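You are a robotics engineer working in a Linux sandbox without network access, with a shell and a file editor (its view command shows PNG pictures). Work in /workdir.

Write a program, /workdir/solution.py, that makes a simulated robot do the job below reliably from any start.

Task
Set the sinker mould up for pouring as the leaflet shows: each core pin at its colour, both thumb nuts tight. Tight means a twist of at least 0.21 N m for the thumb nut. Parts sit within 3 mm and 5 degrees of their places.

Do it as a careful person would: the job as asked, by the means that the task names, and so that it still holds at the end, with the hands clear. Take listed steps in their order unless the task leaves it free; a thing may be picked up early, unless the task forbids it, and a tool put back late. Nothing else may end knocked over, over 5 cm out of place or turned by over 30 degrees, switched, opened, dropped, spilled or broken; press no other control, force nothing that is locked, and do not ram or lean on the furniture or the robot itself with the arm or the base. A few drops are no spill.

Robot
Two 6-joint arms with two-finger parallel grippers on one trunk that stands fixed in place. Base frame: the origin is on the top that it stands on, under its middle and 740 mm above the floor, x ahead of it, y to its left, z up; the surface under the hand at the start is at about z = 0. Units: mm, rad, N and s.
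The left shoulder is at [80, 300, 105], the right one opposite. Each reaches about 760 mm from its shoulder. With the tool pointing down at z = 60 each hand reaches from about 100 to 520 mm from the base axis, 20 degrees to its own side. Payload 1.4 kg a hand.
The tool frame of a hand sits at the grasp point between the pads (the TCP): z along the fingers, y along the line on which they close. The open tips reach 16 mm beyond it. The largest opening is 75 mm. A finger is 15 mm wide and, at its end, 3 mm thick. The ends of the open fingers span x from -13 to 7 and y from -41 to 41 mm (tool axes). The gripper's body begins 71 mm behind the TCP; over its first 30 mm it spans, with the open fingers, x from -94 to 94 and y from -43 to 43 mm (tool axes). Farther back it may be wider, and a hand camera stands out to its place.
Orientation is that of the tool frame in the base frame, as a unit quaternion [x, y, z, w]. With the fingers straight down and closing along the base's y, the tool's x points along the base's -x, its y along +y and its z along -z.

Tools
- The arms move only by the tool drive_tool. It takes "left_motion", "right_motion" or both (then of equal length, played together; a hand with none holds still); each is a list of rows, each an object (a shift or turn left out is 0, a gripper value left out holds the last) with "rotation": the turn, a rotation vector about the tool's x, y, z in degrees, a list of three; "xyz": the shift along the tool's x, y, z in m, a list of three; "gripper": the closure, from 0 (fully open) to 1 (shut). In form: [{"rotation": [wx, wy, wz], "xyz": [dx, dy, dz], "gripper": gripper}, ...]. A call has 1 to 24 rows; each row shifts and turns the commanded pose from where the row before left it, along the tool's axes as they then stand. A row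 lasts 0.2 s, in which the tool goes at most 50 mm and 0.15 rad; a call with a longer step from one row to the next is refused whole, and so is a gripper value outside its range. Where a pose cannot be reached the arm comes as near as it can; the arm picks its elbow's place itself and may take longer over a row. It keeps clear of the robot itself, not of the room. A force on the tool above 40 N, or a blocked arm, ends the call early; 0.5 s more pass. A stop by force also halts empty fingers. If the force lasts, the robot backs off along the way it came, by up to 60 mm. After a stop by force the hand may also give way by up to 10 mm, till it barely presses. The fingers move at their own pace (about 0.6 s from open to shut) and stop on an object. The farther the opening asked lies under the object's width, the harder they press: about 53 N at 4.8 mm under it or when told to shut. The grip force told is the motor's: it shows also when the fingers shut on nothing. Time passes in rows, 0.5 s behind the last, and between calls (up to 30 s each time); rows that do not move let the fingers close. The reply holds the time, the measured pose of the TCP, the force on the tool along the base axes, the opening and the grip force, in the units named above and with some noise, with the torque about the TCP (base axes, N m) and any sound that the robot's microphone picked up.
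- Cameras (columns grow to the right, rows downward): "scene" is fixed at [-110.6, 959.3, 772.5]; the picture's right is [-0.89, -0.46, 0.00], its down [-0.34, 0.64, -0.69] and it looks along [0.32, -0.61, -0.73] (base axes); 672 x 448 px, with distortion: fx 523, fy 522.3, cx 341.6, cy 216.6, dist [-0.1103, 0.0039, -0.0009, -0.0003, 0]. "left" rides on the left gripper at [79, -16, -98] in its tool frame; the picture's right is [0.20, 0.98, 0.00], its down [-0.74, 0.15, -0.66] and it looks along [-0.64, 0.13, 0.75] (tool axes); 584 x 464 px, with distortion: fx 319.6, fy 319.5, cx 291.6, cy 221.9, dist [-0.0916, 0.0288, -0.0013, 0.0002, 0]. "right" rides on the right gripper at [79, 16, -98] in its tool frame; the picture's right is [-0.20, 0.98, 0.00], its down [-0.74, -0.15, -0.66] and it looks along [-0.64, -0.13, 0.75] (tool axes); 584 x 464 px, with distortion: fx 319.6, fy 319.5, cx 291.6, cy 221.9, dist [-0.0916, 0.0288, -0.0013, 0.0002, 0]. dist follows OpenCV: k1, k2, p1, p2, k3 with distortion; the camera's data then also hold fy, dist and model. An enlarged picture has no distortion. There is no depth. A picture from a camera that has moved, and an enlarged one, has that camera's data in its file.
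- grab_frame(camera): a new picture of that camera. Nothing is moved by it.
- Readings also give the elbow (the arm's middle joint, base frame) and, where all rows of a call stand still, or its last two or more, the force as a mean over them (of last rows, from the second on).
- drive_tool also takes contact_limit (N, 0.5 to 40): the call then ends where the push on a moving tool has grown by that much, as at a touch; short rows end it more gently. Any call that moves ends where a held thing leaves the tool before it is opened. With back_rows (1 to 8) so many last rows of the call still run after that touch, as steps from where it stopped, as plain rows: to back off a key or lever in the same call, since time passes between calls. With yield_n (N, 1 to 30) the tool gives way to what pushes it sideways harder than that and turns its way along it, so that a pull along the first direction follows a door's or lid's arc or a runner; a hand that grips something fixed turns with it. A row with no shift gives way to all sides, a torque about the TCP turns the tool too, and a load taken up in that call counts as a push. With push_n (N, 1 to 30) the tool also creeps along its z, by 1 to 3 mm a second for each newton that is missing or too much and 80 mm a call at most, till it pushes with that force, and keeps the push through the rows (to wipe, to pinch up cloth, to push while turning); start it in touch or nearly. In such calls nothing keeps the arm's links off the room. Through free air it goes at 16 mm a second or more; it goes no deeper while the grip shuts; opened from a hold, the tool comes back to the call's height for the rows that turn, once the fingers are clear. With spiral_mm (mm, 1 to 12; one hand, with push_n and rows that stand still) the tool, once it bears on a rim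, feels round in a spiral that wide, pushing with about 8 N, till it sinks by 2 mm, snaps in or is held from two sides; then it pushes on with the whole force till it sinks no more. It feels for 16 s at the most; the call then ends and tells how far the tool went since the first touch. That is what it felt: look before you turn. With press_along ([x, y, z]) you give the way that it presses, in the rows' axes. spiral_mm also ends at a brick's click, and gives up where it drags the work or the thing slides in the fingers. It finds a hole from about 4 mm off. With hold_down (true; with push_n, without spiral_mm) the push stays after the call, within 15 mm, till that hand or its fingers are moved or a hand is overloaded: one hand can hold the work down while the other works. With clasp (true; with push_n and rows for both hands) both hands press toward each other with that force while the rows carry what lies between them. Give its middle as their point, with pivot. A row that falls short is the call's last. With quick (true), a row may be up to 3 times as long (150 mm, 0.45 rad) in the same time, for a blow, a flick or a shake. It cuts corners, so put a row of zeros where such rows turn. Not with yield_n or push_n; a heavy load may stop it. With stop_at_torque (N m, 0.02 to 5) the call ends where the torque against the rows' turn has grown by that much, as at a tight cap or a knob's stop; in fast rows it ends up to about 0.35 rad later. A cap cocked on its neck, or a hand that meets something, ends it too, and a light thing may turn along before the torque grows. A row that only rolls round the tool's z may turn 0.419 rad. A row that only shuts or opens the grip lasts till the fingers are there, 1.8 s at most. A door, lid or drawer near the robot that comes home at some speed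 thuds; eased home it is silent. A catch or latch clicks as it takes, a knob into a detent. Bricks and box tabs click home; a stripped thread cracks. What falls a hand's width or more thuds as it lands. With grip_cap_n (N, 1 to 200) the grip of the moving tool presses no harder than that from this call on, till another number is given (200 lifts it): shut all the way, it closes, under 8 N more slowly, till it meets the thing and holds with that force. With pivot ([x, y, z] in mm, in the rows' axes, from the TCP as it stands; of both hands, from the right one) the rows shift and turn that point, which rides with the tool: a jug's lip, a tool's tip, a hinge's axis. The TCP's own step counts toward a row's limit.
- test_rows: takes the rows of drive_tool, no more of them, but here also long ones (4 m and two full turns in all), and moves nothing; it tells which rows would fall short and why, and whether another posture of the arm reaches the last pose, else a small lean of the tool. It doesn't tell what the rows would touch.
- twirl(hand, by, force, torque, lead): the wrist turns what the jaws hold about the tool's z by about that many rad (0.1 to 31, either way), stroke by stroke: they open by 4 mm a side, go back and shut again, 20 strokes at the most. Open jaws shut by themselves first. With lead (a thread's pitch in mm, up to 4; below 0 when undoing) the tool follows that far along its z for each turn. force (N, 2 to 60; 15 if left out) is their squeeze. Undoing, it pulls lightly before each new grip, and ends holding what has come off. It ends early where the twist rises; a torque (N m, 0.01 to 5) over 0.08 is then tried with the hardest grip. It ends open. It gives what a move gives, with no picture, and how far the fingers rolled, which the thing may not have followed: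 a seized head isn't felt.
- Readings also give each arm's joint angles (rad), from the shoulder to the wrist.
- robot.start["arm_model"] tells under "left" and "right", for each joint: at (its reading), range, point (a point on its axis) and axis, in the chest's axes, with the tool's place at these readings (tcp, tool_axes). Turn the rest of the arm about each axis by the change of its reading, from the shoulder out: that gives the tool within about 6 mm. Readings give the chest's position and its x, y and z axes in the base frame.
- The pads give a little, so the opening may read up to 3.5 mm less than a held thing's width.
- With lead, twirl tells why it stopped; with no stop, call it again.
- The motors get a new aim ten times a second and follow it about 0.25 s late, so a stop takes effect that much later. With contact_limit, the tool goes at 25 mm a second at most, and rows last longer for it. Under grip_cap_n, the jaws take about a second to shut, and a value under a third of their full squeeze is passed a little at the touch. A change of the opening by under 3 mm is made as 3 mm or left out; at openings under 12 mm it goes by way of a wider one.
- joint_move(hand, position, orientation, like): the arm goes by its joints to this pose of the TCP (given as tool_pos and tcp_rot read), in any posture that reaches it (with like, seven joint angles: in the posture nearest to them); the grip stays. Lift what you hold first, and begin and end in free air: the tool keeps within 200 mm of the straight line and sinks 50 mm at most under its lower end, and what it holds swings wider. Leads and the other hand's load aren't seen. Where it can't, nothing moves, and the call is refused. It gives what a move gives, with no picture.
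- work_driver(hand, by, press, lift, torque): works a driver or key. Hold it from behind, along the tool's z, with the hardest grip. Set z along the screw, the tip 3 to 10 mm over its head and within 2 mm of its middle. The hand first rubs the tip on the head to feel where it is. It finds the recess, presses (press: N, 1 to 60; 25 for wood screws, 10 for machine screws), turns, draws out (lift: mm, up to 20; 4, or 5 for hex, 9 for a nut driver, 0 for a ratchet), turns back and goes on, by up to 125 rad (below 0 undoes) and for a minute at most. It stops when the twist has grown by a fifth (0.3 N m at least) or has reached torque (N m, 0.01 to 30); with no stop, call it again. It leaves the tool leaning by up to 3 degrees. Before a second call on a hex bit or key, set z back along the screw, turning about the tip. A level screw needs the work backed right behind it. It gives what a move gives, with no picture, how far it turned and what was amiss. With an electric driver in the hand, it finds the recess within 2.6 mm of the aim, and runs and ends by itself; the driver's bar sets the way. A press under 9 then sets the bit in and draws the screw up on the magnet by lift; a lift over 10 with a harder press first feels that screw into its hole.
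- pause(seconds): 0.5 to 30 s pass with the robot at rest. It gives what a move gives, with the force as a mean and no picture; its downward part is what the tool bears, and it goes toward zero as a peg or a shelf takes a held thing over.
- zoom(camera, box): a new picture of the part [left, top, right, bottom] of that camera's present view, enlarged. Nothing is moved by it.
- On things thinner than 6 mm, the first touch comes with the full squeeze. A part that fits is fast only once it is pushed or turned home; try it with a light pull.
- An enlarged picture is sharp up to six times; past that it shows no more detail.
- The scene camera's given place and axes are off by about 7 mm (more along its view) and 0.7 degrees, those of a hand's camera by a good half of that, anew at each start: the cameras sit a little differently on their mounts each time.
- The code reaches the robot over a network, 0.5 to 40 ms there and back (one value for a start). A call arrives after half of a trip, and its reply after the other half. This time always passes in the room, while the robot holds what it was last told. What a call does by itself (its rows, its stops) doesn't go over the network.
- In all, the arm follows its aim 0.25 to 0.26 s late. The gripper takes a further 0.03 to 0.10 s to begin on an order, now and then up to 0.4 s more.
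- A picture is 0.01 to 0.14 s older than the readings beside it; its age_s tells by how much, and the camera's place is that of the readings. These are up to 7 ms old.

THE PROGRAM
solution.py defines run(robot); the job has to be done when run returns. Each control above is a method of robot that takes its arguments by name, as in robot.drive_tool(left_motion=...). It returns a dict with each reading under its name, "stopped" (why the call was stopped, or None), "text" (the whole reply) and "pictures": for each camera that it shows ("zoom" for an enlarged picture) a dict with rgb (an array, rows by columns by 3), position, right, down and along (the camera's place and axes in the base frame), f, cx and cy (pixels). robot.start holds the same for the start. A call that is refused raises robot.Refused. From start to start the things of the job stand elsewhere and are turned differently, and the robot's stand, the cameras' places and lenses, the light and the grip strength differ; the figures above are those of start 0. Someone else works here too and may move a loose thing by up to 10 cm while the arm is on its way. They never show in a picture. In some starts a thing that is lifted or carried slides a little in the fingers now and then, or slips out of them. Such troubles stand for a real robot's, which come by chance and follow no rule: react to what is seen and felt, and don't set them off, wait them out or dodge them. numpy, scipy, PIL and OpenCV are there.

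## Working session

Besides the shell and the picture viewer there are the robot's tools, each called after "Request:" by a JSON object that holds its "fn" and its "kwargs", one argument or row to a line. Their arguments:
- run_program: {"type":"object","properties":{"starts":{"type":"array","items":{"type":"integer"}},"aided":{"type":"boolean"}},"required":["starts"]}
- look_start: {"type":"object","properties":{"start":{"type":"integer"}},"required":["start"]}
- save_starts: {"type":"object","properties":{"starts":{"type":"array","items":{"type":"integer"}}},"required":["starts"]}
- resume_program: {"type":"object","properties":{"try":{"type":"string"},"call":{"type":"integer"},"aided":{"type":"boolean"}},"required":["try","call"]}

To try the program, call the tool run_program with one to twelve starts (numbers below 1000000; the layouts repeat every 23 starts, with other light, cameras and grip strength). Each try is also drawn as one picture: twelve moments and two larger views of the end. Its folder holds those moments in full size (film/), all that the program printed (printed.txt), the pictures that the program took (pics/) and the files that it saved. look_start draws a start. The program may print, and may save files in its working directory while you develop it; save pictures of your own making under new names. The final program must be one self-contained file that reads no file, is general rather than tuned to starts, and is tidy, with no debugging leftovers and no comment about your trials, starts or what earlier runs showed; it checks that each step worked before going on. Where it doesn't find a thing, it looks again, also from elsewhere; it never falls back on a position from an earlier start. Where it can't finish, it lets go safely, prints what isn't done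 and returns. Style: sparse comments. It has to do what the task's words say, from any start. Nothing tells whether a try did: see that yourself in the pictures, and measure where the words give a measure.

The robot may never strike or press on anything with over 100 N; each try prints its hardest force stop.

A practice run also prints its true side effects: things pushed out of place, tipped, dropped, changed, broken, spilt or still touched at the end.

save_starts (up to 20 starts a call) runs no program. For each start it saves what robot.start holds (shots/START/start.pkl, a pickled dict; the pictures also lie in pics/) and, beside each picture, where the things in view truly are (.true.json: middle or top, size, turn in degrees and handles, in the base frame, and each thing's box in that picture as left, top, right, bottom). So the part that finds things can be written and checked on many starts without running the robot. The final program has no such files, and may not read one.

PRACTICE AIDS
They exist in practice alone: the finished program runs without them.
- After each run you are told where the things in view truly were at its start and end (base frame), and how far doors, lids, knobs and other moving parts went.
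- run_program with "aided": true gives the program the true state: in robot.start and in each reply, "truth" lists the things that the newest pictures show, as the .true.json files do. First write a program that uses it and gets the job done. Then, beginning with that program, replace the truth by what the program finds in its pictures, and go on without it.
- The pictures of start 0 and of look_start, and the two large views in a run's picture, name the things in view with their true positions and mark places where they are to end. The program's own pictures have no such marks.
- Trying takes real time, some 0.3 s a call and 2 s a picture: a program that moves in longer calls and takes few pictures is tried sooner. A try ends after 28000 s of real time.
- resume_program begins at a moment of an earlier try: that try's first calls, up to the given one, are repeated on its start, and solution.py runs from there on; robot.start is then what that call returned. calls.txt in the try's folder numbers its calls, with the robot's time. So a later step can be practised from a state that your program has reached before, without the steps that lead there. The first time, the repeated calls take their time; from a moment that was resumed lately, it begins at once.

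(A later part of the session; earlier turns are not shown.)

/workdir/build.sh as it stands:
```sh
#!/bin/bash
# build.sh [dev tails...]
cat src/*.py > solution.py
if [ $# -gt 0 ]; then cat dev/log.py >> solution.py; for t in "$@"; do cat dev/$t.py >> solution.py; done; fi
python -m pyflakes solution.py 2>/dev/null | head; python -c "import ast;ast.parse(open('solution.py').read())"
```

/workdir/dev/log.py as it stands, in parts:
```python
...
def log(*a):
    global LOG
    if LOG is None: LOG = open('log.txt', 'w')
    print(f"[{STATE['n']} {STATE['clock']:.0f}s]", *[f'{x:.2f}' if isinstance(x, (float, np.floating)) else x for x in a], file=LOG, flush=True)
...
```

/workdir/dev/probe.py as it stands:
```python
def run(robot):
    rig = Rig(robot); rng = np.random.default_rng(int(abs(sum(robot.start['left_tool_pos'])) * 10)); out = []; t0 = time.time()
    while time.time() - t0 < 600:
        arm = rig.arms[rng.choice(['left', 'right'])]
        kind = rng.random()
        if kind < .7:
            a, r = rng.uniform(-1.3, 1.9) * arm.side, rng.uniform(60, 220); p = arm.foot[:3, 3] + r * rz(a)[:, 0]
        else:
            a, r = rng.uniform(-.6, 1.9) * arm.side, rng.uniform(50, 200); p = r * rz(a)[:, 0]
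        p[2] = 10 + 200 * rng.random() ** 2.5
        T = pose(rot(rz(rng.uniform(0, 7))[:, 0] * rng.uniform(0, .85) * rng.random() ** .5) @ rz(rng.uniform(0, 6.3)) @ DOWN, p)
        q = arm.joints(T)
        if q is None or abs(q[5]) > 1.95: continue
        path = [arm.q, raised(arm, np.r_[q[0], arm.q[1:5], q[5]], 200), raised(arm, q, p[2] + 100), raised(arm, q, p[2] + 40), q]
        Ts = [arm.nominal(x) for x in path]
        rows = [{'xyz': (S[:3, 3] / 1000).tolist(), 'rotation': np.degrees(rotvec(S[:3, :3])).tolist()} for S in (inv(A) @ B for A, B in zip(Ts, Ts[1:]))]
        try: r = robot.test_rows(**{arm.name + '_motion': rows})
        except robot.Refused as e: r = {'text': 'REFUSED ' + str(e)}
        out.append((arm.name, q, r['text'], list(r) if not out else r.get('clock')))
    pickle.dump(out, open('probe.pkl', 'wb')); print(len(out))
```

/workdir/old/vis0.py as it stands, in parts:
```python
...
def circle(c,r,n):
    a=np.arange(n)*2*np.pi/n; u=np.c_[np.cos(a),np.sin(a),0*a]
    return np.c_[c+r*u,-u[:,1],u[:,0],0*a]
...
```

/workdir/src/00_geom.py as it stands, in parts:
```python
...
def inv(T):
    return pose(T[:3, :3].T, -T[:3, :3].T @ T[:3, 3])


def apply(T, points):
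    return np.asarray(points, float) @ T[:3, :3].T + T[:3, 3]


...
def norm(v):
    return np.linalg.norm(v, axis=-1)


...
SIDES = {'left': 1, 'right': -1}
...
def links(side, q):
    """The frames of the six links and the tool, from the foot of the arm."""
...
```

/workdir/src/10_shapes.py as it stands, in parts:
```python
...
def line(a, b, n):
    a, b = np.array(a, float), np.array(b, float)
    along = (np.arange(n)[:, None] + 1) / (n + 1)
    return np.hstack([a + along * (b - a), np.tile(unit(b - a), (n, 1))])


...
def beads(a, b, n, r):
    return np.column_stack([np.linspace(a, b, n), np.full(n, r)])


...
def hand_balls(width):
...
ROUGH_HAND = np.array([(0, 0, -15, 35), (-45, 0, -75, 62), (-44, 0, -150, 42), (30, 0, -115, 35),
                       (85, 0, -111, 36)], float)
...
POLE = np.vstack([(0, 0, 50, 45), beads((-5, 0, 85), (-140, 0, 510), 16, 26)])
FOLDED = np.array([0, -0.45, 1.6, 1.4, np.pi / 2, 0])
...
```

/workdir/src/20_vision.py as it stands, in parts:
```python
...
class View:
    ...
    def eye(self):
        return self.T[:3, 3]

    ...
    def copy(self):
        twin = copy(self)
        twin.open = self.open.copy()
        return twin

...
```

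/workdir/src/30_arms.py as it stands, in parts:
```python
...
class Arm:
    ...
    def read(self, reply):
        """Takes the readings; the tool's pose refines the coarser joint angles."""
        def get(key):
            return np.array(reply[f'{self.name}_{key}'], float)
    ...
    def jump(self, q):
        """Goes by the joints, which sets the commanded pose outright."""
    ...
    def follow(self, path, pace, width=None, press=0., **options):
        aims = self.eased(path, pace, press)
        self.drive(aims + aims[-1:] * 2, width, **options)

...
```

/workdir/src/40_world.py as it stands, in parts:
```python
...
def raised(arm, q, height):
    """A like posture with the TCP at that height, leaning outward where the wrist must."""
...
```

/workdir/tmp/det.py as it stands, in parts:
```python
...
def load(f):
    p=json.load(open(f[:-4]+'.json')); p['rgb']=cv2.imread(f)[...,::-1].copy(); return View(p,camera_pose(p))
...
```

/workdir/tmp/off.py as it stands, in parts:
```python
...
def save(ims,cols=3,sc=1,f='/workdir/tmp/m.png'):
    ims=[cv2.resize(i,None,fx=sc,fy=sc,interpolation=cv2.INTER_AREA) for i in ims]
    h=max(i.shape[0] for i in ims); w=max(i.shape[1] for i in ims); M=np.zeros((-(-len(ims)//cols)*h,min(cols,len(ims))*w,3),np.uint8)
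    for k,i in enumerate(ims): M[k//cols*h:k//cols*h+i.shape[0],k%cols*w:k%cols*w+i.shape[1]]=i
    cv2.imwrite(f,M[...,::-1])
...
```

```bash
cd /workdir && cat > tmp/body.py <<'EOF'
from off import *
from scipy.optimize import minimize
D=[x for d in sorted(glob.glob('runs/019_*')) for x in pickle.load(open(d+'/probe.pkl','rb'))]
D=[(SIDES[n],q,'every row' in t) for n,q,t,_ in D if 'every row' in t or 'no clear posture' in t]
side=np.array([d[0] for d in D]); Q=np.array([d[1] for d in D]); ok=np.array([d[2] for d in D])
F=np.array([links(s,q) for s,q,_ in D]); W=F.copy(); W[...,:3,3]+=np.c_[60+0*side,300*side,0*side][:,None]
def car(T,B): return np.einsum('nij,kj->nki',T[:,:3,:3],B[:,:3])+T[:,None,:3,3]
EOF
cat > tmp/t.py <<'EOF'
from body import *
H=hand_balls(75)
P=car(W[:,-1],ROUGH_HAND); pg=(norm(P[:,:,None]-POLE[:,:3])-ROUGH_HAND[:,3,None]-POLE[:,3]).min((1,2))
own=pg>60
print(len(D),own.sum(),ok[own].mean())
# occupancy: where in link-0 frame do hand points get to, in clear samples
L=np.array([inv(f[0])@f[-1] for f in F])
ims=[]
for sd in (1,-1):
  for B in (np.array([(88,-19*sd,-114,0.)]),H[(H[:,2]<-80)&(H[:,0]<0)&(H[:,3]==16)],H[H[:,2]>-50]):
    m=own&ok&(side==sd); P=car(L[m],B).reshape(-1,3)
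    im=np.full((600,500,3),255,np.uint8)
    for z in range(0,300,50): cv2.line(im,(0,599-2*z),(500,599-2*z),(200,200,200)); cv2.line(im,(2*z,0),(2*z,600),(200,200,200))
    for p in P: cv2.circle(im,(int(2*norm(p[:2])),int(599-2*p[2])),1,(255,0,0) if abs(p[1])<30 else (0,0,255) if p[1]>0 else (0,160,0),-1)
    ims.append(im)
save(ims,6,.5)
def fitit(m,sd,nb,nh,seed):
    rng=np.random.default_rng(seed); T=L[m]; y=np.where(ok[m],1.,-1); R=T[:,:3,:3]
    B=np.array([(0,0,30,40),(20,25,105,40),(20,-25,105,40),(0,0,70,40),(30,0,105,35)],float)[:nb]
    Hh=np.array([(88,-19*sd,-114,22),(-5,30,-85,20),(-5,-30,-85,20),(-80,30,-85,20),(-80,-30,-85,20),(-44,0,-130,40),(0,38,5,10),(0,-38,5,10),(40,0,-120,20),(-44,0,-170,40),(-40,45,-40,15),(-40,-45,-40,15)],float)[:nh]
    x0=np.r_[B.ravel(),Hh.ravel()]
    def f(x,tau,full=False):
        B=x[:4*nb].reshape(-1,4); Hh=x[4*nb:].reshape(-1,4); d=car(T,Hh)[:,:,None]-B[:,:3]; n=norm(d); g=n-Hh[:,3,None]-B[:,3]
        gm=g.min((1,2)); w=np.exp(-(g-gm[:,None,None])/1.); w/=w.sum((1,2),keepdims=True)
        if full: return gm
        z=-y*gm/tau; l=np.logaddexp(0,z); dl=-y/tau/(1+np.exp(-np.clip(z,-50,50))); w=w*dl[:,None,None]; u=d/n[...,None]*w[...,None]
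        gB=np.c_[-u.sum((0,1)),-w.sum((0,1))]; gH=np.c_[np.einsum('nki,nij->kj',u.sum(2),R),-w.sum((0,2))]
        return l.sum()+.002*((x-x0)**2).sum(),np.r_[gB.ravel(),gH.ravel()]+.004*(x-x0)
    x=x0.copy()
    for tau in (8,3,1.5): x=minimize(f,x,args=(tau,),jac=True,method='L-BFGS-B',options=dict(maxiter=250)).x
    g=f(x,1,True); print('side',sd,'n',m.sum(),'wrong',((g>0)!=(y>0)).sum(),'worst',g[y>0].min(),g[y<0].max()); print(x.reshape(-1,4).round().tolist())
for sd in (1,-1): fitit(own&(side==sd),sd,5,12,0)
EOF
python tmp/t.py
```

```text
17851 13986 0.5629915629915629
side 1 n 6912 wrong 373 worst -26.565165009226227 37.11052346666758
[[96.0, -8.0, -57.0, 20.0], [13.0, 20.0, 65.0, 20.0], [5.0, -11.0, 68.0, 27.0], [22.0, -3.0, 1.0, 61.0], [27.0, -10.0, 107.0, 8.0], [83.0, -20.0, -105.0, 4.0], [-16.0, 36.0, -71.0, 21.0], [-20.0, -21.0, -77.0, 39.0], [-71.0, 49.0, -69.0, 7.0], [-66.0, -27.0, -70.0, 23.0], [-42.0, -2.0, -131.0, 33.0], [-12.0, 23.0, -5.0, 10.0], [9.0, -26.0, -3.0, -2.0], [33.0, -18.0, -110.0, 16.0], [-49.0, -0.0, -167.0, 40.0], [-47.0, 36.0, -21.0, 0.0], [-30.0, -34.0, -10.0, 3.0]]
side -1 n 7074 wrong 432 worst -27.042626782514187 29.465965445072285
[[63.0, -2.0, -67.0, 36.0], [4.0, 19.0, 71.0, 15.0], [-3.0, -12.0, 86.0, 14.0], [27.0, 2.0, -0.0, 50.0], [16.0, -3.0, 91.0, 2.0], [80.0, 20.0, -92.0, 11.0], [-9.0, 35.0, -69.0, 30.0], [-8.0, -50.0, -66.0, 18.0], [-80.0, 37.0, -66.0, 17.0], [-59.0, -22.0, -65.0, 36.0], [-42.0, -6.0, -128.0, 35.0], [-1.0, 28.0, 13.0, 3.0], [22.0, -17.0, 19.0, -15.0], [53.0, -10.0, -115.0, -1.0], [-39.0, -2.0, -166.0, 29.0], [-39.0, 47.0, -8.0, 3.0], [-4.0, -37.0, 0.0, 5.0]]
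```

View /workdir/tmp/m.png

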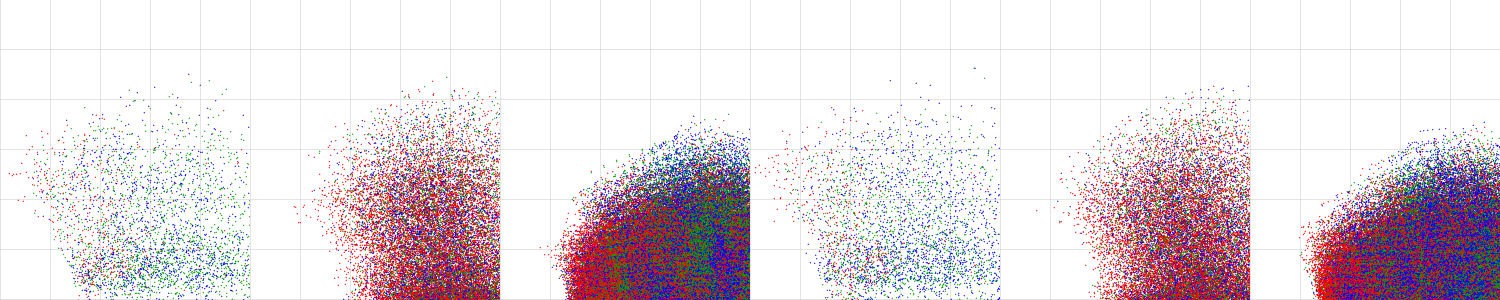

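```bash
cd /workdir && cat >> tmp/body.py <<'EOF'
def fitit(m,frames,B,Hh,reg=.002,taus=(8,3,1.5),it=250):
    # frames: per body ball the link index (-1 foot, -2 world)
    y=np.where(ok[m],1.,-1); nb=len(B); T=F[m,-1]
    A=np.stack([np.linalg.inv(W[m,-1]) if k==-2 else np.linalg.inv(T)@(F[m,k] if k>=0 else np.eye(4)) for k in frames],1)
    R,t=A[...,:3,:3].astype(np.float32),A[...,:3,3].astype(np.float32)
    x0=np.r_[np.ravel(B),np.ravel(Hh)].astype(float)
    def f(x,tau,full=False):
        x32=x.astype(np.float32); B=x32[:4*nb].reshape(-1,4); Hh=x32[4*nb:].reshape(-1,4)
        d=(np.einsum('nbij,bj->nbi',R,B[:,:3])+t)[:,:,None]-Hh[:,:3]; n=np.sqrt((d*d).sum(-1)); g=n-Hh[:,3]-B[:,3,None]
        gm=g.min((1,2))
        if full: return gm,g.reshape(len(g),-1).argmin(1)
        w=np.exp(-(g-gm[:,None,None])); w/=w.sum((1,2),keepdims=True)
        z=-y*gm/tau; s=1/(1+np.exp(-np.clip(z,-50,50))); l=np.logaddexp(0,z); dl=-y/tau*s; w=w*dl[:,None,None].astype(np.float32); u=d*(w/n)[...,None]
        gB=np.c_[np.einsum('nbi,nbij->bj',u.sum(2),R),-w.sum((0,2))]; gH=np.c_[-u.sum((0,1)),-w.sum((0,1))]
        return float(l.sum()+reg*((x-x0)**2).sum()),np.r_[gB.ravel(),gH.ravel()]+2*reg*(x-x0)
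    x=x0.copy()
    for tau in taus: x=minimize(f,x,args=(tau,),jac=True,method='L-BFGS-B',options=dict(maxiter=it)).x
    g,a=f(x,1,True); print('n',m.sum(),'wrong',((g>0)!=(y>0)).sum(),'worst',np.sort(g[y>0])[[0,5]],np.sort(g[y<0])[[-6,-1]])
    X=x.reshape(-1,4).round().astype(int); a=a[abs(g)<10]
    print([(k,b.tolist(),int((a//len(Hh)==i).sum())) for i,(k,b) in enumerate(zip(frames,X))]); print([(b.tolist(),int((a%len(Hh)==i).sum())) for i,b in enumerate(X[nb:])])
    return g,X
P=car(W[:,-1],ROUGH_HAND); pg=(norm(P[:,:,None]-POLE[:,:3])-ROUGH_HAND[:,3,None]-POLE[:,3]).min((1,2))
EOF
cat > tmp/t.py <<'EOF'
from body import *
for sd in (1,-1):
    Hh=[(88,-19*sd,-114,16),(-5,30,-85,20),(-5,-30,-85,20),(-80,30,-85,20),(-80,-30,-85,20),(-44,0,-130,40),(0,38,5,10),(0,-38,5,10),(40,0,-120,20),(-44,0,-170,40)]
    fitit((pg>40)&(side==sd),[-1,-1,-1,-1,0,0,0,1,1,1],[(0,0,30,40),(20,0,105,45),(20,0,170,30),(0,-40*sd,105,30),(20,25,0,35),(20,-25,0,35),(0,0,60,25),(0,0,50,35),(0,0,100,35),(0,0,150,35)],Hh)
EOF
python tmp/t.py
```

```text
n 7252 wrong 79 worst [-12.89  -3.11] [3.31 7.31]
[(-1, [-2, 70, 28, 47], 225), (-1, [17, 0, 104, 42], 2), (-1, [25, 7, 172, 9], 11), (-1, [-1, -68, 30, 51], 160), (0, [17, 25, -4, 32], 4), (0, [17, -2, -6, 51], 439), (0, [-4, 2, 60, 23], 6), (1, [-3, 2, 29, 47], 132), (1, [-11, 1, 101, 45], 51), (1, [0, 0, 150, 35], 0)]
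[([87, -19, -110, 16], 305), ([-22, 32, -61, 39], 193), ([-4, -43, -58, 24], 114), ([-82, 51, -62, 17], 47), ([-59, -32, -64, 35], 98), ([-43, 1, -130, 41], 2), ([1, 42, 7, 7], 134), ([-1, -37, -5, 11], 110), ([46, -15, -106, 22], 27), ([-44, 0, -170, 39], 0)]
n 7452 wrong 86 worst [-9.7  -3.27] [ 4.34 24.63]
[(-1, [2, -69, 29, 44], 212), (-1, [8, 4, 97, 51], 43), (-1, [14, -8, 160, 14], 2), (-1, [-6, 69, 28, 50], 154), (0, [31, 5, 5, 33], 256), (0, [25, -2, -17, 39], 158), (0, [-6, -1, 56, 18], 0), (1, [-15, -10, 45, 58], 168), (1, [-7, 0, 107, 42], 40), (1, [0, 0, 150, 35], 0)]
[([88, 17, -117, 17], 299), ([-5, 50, -65, 20], 108), ([-6, -47, -60, 23], 121), ([-72, 39, -65, 32], 63), ([-62, -23, -64, 46], 83), ([-45, -3, -128, 39], 4), ([-7, 37, -7, 18], 166), ([-1, -39, -1, 13], 160), ([62, 6, -112, 14], 28), ([-45, -5, -169, 34], 1)]
```

```bash
cd /workdir && cat > tmp/t.py <<'EOF'
from body import *
def hand(p): return np.array([(p[0],-p[1],p[2],p[3]),(p[4],-p[5],p[6],p[7]),(-44,0,-130,p[8]),(-44,0,-175,p[8])]+[(x,s*p[11],p[12],p[13]) for x in np.linspace(p[9],p[10],3) for s in(-1,1)]+[(p[14],s*p[15],p[16],p[17]) for s in(-1,1)]+[(p[18],s*p[19],p[20],p[21]) for s in(-1,1)])
def gaps(p,Fs,sd):
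    Hh=hand(p); P=np.einsum('nij,nkj->nki',Fs[:,-1,:3,:3],Hh[None,:,:3]*np.c_[sd*0+1,sd,sd*0+1][:,None])+Fs[:,-1,None,:3,3]
    foot=beads((0,-p[22],p[23]),(0,p[22],p[23]),5,p[24]); sh=np.array([(p[25],0,p[26],p[27])]); up=beads((p[28],0,p[29]),(p[28],0,160),4,p[30])
    pole=np.vstack([(0,0,p[31],p[32]),beads((p[33],0,85),(p[34],0,300),9,p[35])])
    def g(C,r): return (norm(P[:,:,None]-C[:,None])-Hh[:,3,None]-r).min((1,2))
    return np.c_[g(foot[None,:,:3],foot[:,3]),g(car(Fs[:,0],sh),sh[:,3]),g(car(Fs[:,1],up),up[:,3]),g(pole[None,:,:3]-np.c_[60+0*sd,300*sd,0*sd][:,None],pole[:,3])]
p0=np.array([88,18,-113,17,50,10,-110,20,40,-8,-75,44,-62,25,-1,39,0,12,-20,42,-30,16,69,29,48,18,-6,51,-7,35,46,50,45,-5,-73,30.])
m=abs(gaps(p0,F,side).min(1))<35; y=np.where(ok,1,-1.); print(m.sum())
from scipy.optimize import least_squares
p=least_squares(lambda p:np.r_[np.sqrt(np.logaddexp(0,-y[m]*gaps(p,F[m],side[m]).min(1)/2)),.06*(p-p0)],p0,diff_step=None,x_scale=5,max_nfev=25).x.round()
print(p.astype(int).tolist()); G=gaps(p,F,side); g=G.min(1)
for k in range(4):
    mm=G.argmin(1)==k; print(k,(abs(g[mm])<10).sum(),'wrong',((g>0)!=ok)[mm].sum(),np.sort(g[mm&ok])[:4],np.sort(g[mm&~ok])[-6:])
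for q in ([0.04,-0.31,2.39,0.92,1.56,-0.04],[0.92,-0.42,2.37,1.38,1.66,-0.53],[-0.26,-0.2,2.4,1.4,1.32,0.52],[0.12,-0.27,2.4,1.43,1.21,0.37],[0.94,-0.44,2.41,1.32,1.66,-0.48],[-0.39,-0.22,2.43,1.37,1.29,0.56],[1.36,-0.21,2.42,1.37,1.84,-0.46],[-0.45,-0.32,2.37,1.06,1.56,-0.41],[-1.26,-0.68,2.53,1.26,1.57,1.41],[-1.78,-0.32,2.5,1.27,1.21,0.75],[-0.24,-0.42,2.45,1.25,1.71,-0.48],[-0.25,-0.31,2.45,1.33,1.95,-0.46]):
    print(gaps(p,np.array([links(1,q)]),np.array([1]))[0].round(),end=' ')
EOF
time python tmp/t.py
```

```text
10000
[95, 20, -115, 15, 63, 15, -107, 21, 55, -8, -73, 44, -61, 30, 1, 40, 2, 14, -28, 33, -20, 23, 70, 29, 41, 5, -6, 55, -30, 39, 63, 32, 47, -28, -111, 41]
0 812 wrong 121 [-9.9  -8.65 -7.64 -6.16] [ 5.8   6.6   6.85  7.18 13.07 29.12]
1 884 wrong 94 [-16.09  -8.85  -6.62  -5.74] [3.8  4.05 4.56 4.95 5.45 6.6 ]
2 347 wrong 55 [-5.62 -5.21 -5.12 -5.1 ] [ 5.13  5.21  5.34  5.64  6.62 11.76]
3 604 wrong 138 [-13.19 -12.28 -11.68 -11.43] [ 9.45  9.65 12.11 12.26 13.68 23.11]
[ 77.   5.   7. 266.] [ 12. -13.   8. 146.] [ 16. -18.  -2. 225.] [ 12. -14.  -3. 169.] [  4.  -5.   3. 139.] [ 15. -15.  -4. 240.] [ -5. -14.  -1. 110.] [ 75.  19.   9. 320.] [ -3. -19.   2. 300.] [-16. -16.  -0. 310.] [ 16.  -5.   0. 276.] [ -0. -13.   1. 290.] 
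real	1m53.233s
user	1m49.666s
sys	0m8.480s
```

```bash
cd /workdir && python - <<'EOF'
import re
s=open('dev/probe.py').read()
s=s.replace("    while time.time() - t0 < 600:\n","    for a in rig.arms.values(): a.jump(raised(a, a.q, 200)); a.follow([np.r_[0, FOLDED[1:]]], .7, 28)\n    while time.time() - t0 < 600:\n")
s=s.replace("rng.uniform(60, 220)","rng.uniform(55, 185)").replace("rng.uniform(50, 200)","rng.uniform(50, 140)")
s=s.replace("        path = [arm.q,","        if norm(apply(inv(arm.foot) @ T, (0, 0, -100))[:2]) < 60: continue\n        path = [arm.q,")
s=s.replace("list(r) if not out else r.get('clock'))","robot.test_rows(**{arm.name + '_motion': [dict(w, gripper=0.) for w in rows]})['text'] if len(out) < 150 else None)")
open('dev/probe.py','w').write(s)
EOF
./build.sh probe
```

```text
(no output)
```

Request:
{"fn": "run_program", "kwargs": {
  "starts": [3,8]
}}

```text
start 3: the program ran to its end; ended at 68 s after 5608 calls; force stops 0; side effects: none; picture: runs/020_start3/film.png
truly, at the start (base frame, mm): steel dowel middle [551.0, 277.0, 14.0], turned 30.0 degrees; steel dowel middle [394.0, 14.0, 14.0], turned -106.0 degrees; red core pin middle [270.0, 80.0, 15.0], turned -5.0 degrees; yellow core pin middle [159.0, 236.0, 6.0], turned 140.0 degrees; blue core pin middle [106.0, 0.0, 6.0], turned 178.0 degrees; mould top middle [335.0, 312.0, 8.0], turned -9.0 degrees; steel spacer middle [452.0, 12.0, 5.0], turned -78.0 degrees; steel spacer middle [492.0, 69.0, 5.0], turned -160.0 degrees; thumb nut middle [414.0, -91.0, 8.0], turned -145.0 degrees; thumb nut middle [410.0, -214.0, 8.0], turned -32.0 degrees; lime antenna middle [432.0, -290.0, 38.0], turned -90.0 degrees; balsa belly middle [352.0, -290.0,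 34.0], turned -90.0 degrees; peg board middle [354.0, -290.0, 17.0], turned -90.0 degrees; float stem middle [272.0, -290.0, 86.0], turned -90.0 degrees; white collar middle [417.0, -375.0, 5.0], turned -90.0 degrees; pin board middle [357.0, 197.0, 10.0], turned -90.0 degrees
truly, at the end (base frame, mm): steel dowel middle [551.0, 277.0, 14.0], turned 30.0 degrees; steel dowel middle [394.0, 14.0, 14.0], turned -106.0 degrees; red core pin middle [270.0, 80.0, 15.0], turned -5.0 degrees; yellow core pin middle [159.0, 236.0, 6.0], turned 140.0 degrees; blue core pin middle [106.0, 0.0, 6.0], turned 178.0 degrees; mould top middle [335.0, 312.0, 8.0], turned -9.0 degrees; steel spacer middle [452.0, 12.0, 5.0], turned -78.0 degrees; steel spacer middle [492.0, 69.0, 5.0], turned -160.0 degrees; thumb nut middle [414.0, -91.0, 8.0], turned -145.0 degrees; thumb nut middle [410.0, -214.0, 8.0], turned -32.0 degrees; float stem middle [272.0, -290.0, 86.0], turned -90.0 degrees; balsa belly middle [352.0, -290.0, 34.0], turned -90.0 degrees; peg board middle [354.0, -290.0, 17.0], turned -90.0 degrees; lime antenna middle [432.0, -290.0, 38.0], turned -90.0 degrees; pin board middle [357.0, 197.0, 10.0], turned -90.0 degrees; white collar middle [417.0, -375.0, 5.0], turned -90.0 degrees
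5454

start 8: the program ran to its end; ended at 52 s after 5767 calls; force stops 0; side effects: none; picture: runs/020_start8/film.png
truly, at the start (base frame, mm): steel dowel middle [222.0, 0.0, 14.0], turned -125.0 degrees; red core pin middle [222.0, 76.0, 9.0], turned 87.0 degrees; yellow core pin middle [179.0, 201.0, 6.0], turned 74.0 degrees; blue core pin middle [56.0, 105.0, 6.0], turned 84.0 degrees; mould top middle [426.0, -1.0, 8.0], turned -98.0 degrees; steel spacer middle [494.0, -124.0, 5.0], turned 115.0 degrees; steel spacer middle [132.0, -46.0, 5.0], turned 42.0 degrees; thumb nut middle [424.0, -137.0, 8.0], turned -104.0 degrees; thumb nut middle [196.0, -184.0, 8.0], turned 104.0 degrees; lime antenna middle [432.0, -290.0, 38.0], turned -90.0 degrees; balsa belly middle [352.0, -290.0, 34.0], turned -90.0 degrees; peg board middle [354.0, -290.0, 17.0], turned -90.0 degrees; float stem middle [272.0, -290.0, 86.0], turned -90.0 degrees; white collar middle [417.0, -375.0, 5.0], turned -90.0 degrees; pin board middle [357.0, 197.0, 10.0], turned -90.0 degrees; orange crown middle [427.0, -445.0, 15.0], turned -90.0 degrees
truly, at the end (base frame, mm): steel dowel middle [222.0, 0.0, 14.0], turned -125.0 degrees; red core pin middle [222.0, 76.0, 9.0], turned 87.0 degrees; blue core pin middle [56.0, 105.0, 6.0], turned 84.0 degrees; mould top middle [426.0, -1.0, 8.0], turned -98.0 degrees; steel spacer middle [494.0, -124.0, 5.0], turned 115.0 degrees; steel spacer middle [132.0, -46.0, 5.0], turned 42.0 degrees; thumb nut middle [424.0, -137.0, 8.0], turned -104.0 degrees; thumb nut middle [196.0, -184.0, 8.0], turned 104.0 degrees; float stem middle [272.0, -290.0, 86.0], turned -90.0 degrees; balsa belly middle [352.0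, -290.0, 34.0], turned -90.0 degrees; peg board middle [354.0, -290.0, 17.0], turned -90.0 degrees; lime antenna middle [432.0, -290.0, 38.0], turned -90.0 degrees; pin board middle [357.0, 197.0, 10.0], turned -90.0 degrees; white collar middle [417.0, -375.0, 5.0], turned -90.0 degrees; orange crown middle [427.0, -445.0, 15.0], turned -90.0 degrees; small steel ring middle [257.0, -520.0, 5.0], turned -90.0 degrees
5613
```

```bash
cd /workdir && cat > tmp/caps.py <<'EOF'
from off import *
from scipy.optimize import minimize
D=[(x,w) for g,w in (('019',75),('020',28)) for d in sorted(glob.glob(f'runs/{g}_*')) for x in pickle.load(open(d+'/probe.pkl','rb'))]
print('gripper rows matter',sum(('every' in x[2])!=('every' in x[3]) for x,w in D if w==28 and x[3]))
D=[(SIDES[n],q,'every row' in t,w) for (n,q,t,_),w in D if 'every row' in t or 'no clear posture' in t and 'body' in t]
side=np.array([d[0] for d in D]); ok=np.array([d[2] for d in D]); wid=np.array([d[3] for d in D]); F=np.array([links(d[0],d[1]) for d in D])
# capsules: a, b, r
HANDC=np.array([(88,-19,-105,88,-19,-120,16),(0,0,-115,70,-12,-110,16),(-44,0,-110,-44,0,-170,40),(-10,-25,-85,-10,25,-85,22),(-75,-25,-85,-75,25,-85,22),
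   (0,2,5,-10,7,-60,14),(-5,7,-61,-75,7,-61,25),(0,-2,5,-10,-7,-60,14),(-5,-7,-61,-75,-7,-61,25)],float)
MIR=np.array([1,1,0,0,0,0,0,0,0]); JAW=np.array([0,0,0,0,0,1,1,-1,-1])
BODY=np.array([(0,-69,29,0,69,29,46),(18,-10,-6,18,10,-6,48),(-3,0,20,-5,0,200,46),(0,0,20,0,0,60,45),(-5,0,85,-73,0,300,30)],float); FR=[-1,0,1,-2,-2]
def prep(F,side):
    Ti=np.linalg.inv(F[:,-1]); Wd=np.tile(np.eye(4),(len(F),1,1)); Wd[:,0,3]=-60; Wd[:,1,3]=-300*side
    return np.stack([Ti@(Wd if k==-2 else np.eye(4) if k==-1 else F[:,k]) for k in FR],1)
def ev(x,A,side,wid,y=None,tau=1):
    X=x.reshape(-1,7); B,H=X[:len(FR)],X[len(FR):]; R,t=A[...,:3,:3],A[...,:3,3]
    b0,b1=[(np.einsum('nbij,bj->nbi',R,B[:,s:s+3])+t)[:,:,None] for s in (0,3)]
    S=np.ones((len(A),len(H),3)); S[...,1]=np.where(MIR,side[:,None],1); O=np.zeros_like(S); O[...,1]=JAW*wid[:,None]/2
    h0,h1=[(H[:,s:s+3]*S+O)[:,None] for s in (0,3)]
    d1,d2,r=b1-b0,h1-h0,b0-h0; dot=lambda a,b:(a*b).sum(-1)
    a,e,f,c,b=dot(d1,d1)+1e-6,dot(d2,d2)+1e-6,dot(d2,r),dot(d1,r),dot(d1,d2)
    s=np.clip((b*f-c*e)/(a*e-b*b+1e-6),0,1); u=np.clip((b*s+f)/e,0,1); s=np.clip((b*u-c)/a,0,1)
    d=r+s[...,None]*d1-u[...,None]*d2; n=norm(d)+1e-9; g=n-B[:,6,None]-H[:,6]; gm=g.min((1,2))
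    if y is None: return gm,g.reshape(len(g),-1).argmin(1)
    w=np.exp(-(g-gm[:,None,None])/min(tau,2)); w/=w.sum((1,2),keepdims=True); z=-y*gm/tau; sg=1/(1+np.exp(-np.clip(z,-50,50)))
    l=-np.log(1-sg+.002); w*=(-y/tau*sg*(1-sg)/(1-sg+.002))[:,None,None]; v=d*(w/n)[...,None]
    gB=np.c_[np.einsum('nbi,nbij->bj',(v*(1-s)[...,None]).sum(2),R),np.einsum('nbi,nbij->bj',(v*s[...,None]).sum(2),R),-w.sum((0,2))]
    gH=np.c_[-((v*(1-u)[...,None]).sum(1)*S).sum(0),-((v*u[...,None]).sum(1)*S).sum(0),-w.sum((0,1))]
    return l.sum(),np.r_[gB.ravel(),gH.ravel()]
A=prep(F,side); x0=np.r_[BODY.ravel(),HANDC.ravel()]; x=x0.copy(); y=np.where(ok,1.,-1)
for tau in (5,2,1,.5):
    m=abs(ev(x,A,side,wid)[0])<8+6*tau
    def f(x):
        l,g=ev(x,A[m],side[m],wid[m],y[m],tau); return l+.003*((x-x0)**2).sum(),g+.006*(x-x0)
    x=minimize(f,x,jac=True,method='L-BFGS-B',options=dict(maxiter=120)).x
    g,a=ev(x,A,side,wid); print(tau,m.sum(),'wrong',((g>0)!=ok).sum(),np.sort(g[ok])[[0,5,20]],np.sort(g[~ok])[[-20,-5,-1]],flush=True)
nh=len(HANDC); X=x.reshape(-1,7).round().astype(int); near=abs(g)<5; bad=(g>0)!=ok
for i,b in enumerate(X): 
    mm=a//nh==i if i<len(FR) else a%nh==i-len(FR); print(b.tolist(),(mm&near).sum(),(mm&bad).sum())
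QS=[([0.04,-0.31,2.39,0.92,1.56,-0.04],12),([0.92,-0.42,2.37,1.38,1.66,-0.53],28),([-0.26,-0.2,2.4,1.4,1.32,0.52],28),([0.12,-0.27,2.4,1.43,1.21,0.37],28),([0.94,-0.44,2.41,1.32,1.66,-0.48],28),([1.36,-0.21,2.42,1.37,1.84,-0.46],28),([-0.45,-0.32,2.37,1.06,1.56,-0.41],12),([-1.26,-0.68,2.53,1.26,1.57,1.41],31),([-1.78,-0.32,2.5,1.27,1.21,0.75],31),([-0.24,-0.42,2.45,1.25,1.71,-0.48],28)]
sd=np.ones(len(QS)); print(ev(x,prep(np.array([links(1,q) for q,_ in QS]),sd),sd,np.array([w for _,w in QS])))
EOF
time python tmp/caps.py
```

```text
gripper rows matter 0
5 15733 wrong 480 [-13.27 -10.29  -6.48] [ 5.86 11.85 24.37]
2 8179 wrong 458 [-13.56  -8.73  -5.64] [ 6.13 16.02 26.76]
1 5848 wrong 420 [-16.63  -8.77  -5.21] [ 6.62 17.53 30.69]
0.5 4633 wrong 412 [-16.28  -8.72  -5.7 ] [ 7.35 15.78 31.51]
[1, -68, 29, -2, 69, 29, 42] 555 144
[6, -8, -14, 13, 2, -8, 49] 643 81
[5, 0, 18, -20, 1, 198, 38] 417 72
[-1, -1, 24, -57, 3, 91, 50] 204 51
[5, -2, 75, -88, -4, 294, 22] 241 64
[88, -29, -110, 97, -16, -117, 11] 435 69
[2, -4, -127, 84, -14, -102, 13] 190 32
[-28, 6, -104, -86, 0, -186, 42] 27 4
[-22, -24, -87, -26, 24, -62, 25] 26 2
[-84, -25, -77, -89, 31, -83, 20] 53 9
[2, 2, 6, 2, 26, -66, 10] 437 86
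[-18, -4, -16, -77, 16, -65, 21] 210 53
[3, -1, 3, 3, -24, -66, 11] 371 70
[-20, 9, -25, -76, -10, -72, 28] 311 87
(array([-0.25, -0.09,  0.74,  1.88,  0.79, -1.37,  4.89,  4.61, -2.5 ,  1.72]), array([18, 16, 14, 23, 16, 16, 18, 12,  6, 18]))
real	1m11.156s
user	1m40.960s
sys	0m4.087s
```

```bash
cd /workdir && cat build.sh && wc -l src/* dev/*
```

```text
#!/bin/bash
# build.sh [dev tails...]
cat src/*.py > solution.py
if [ $# -gt 0 ]; then cat dev/log.py >> solution.py; for t in "$@"; do cat dev/$t.py >> solution.py; done; fi
python -m pyflakes solution.py 2>/dev/null | head; python -c "import ast;ast.parse(open('solution.py').read())"
   145 src/00_geom.py
   284 src/10_shapes.py
   296 src/20_vision.py
   268 src/30_arms.py
   153 src/40_world.py
   324 src/50_eyes.py
   149 src/60_plan.py
   205 src/70_work.py
   322 src/80_job.py
    33 dev/first.py
    16 dev/fric.py
    92 dev/log.py
     6 dev/mock.py
     0 dev/none.py
    22 dev/probe.py
    14 dev/survey.py
    18 dev/undo.py
  2347 total
```

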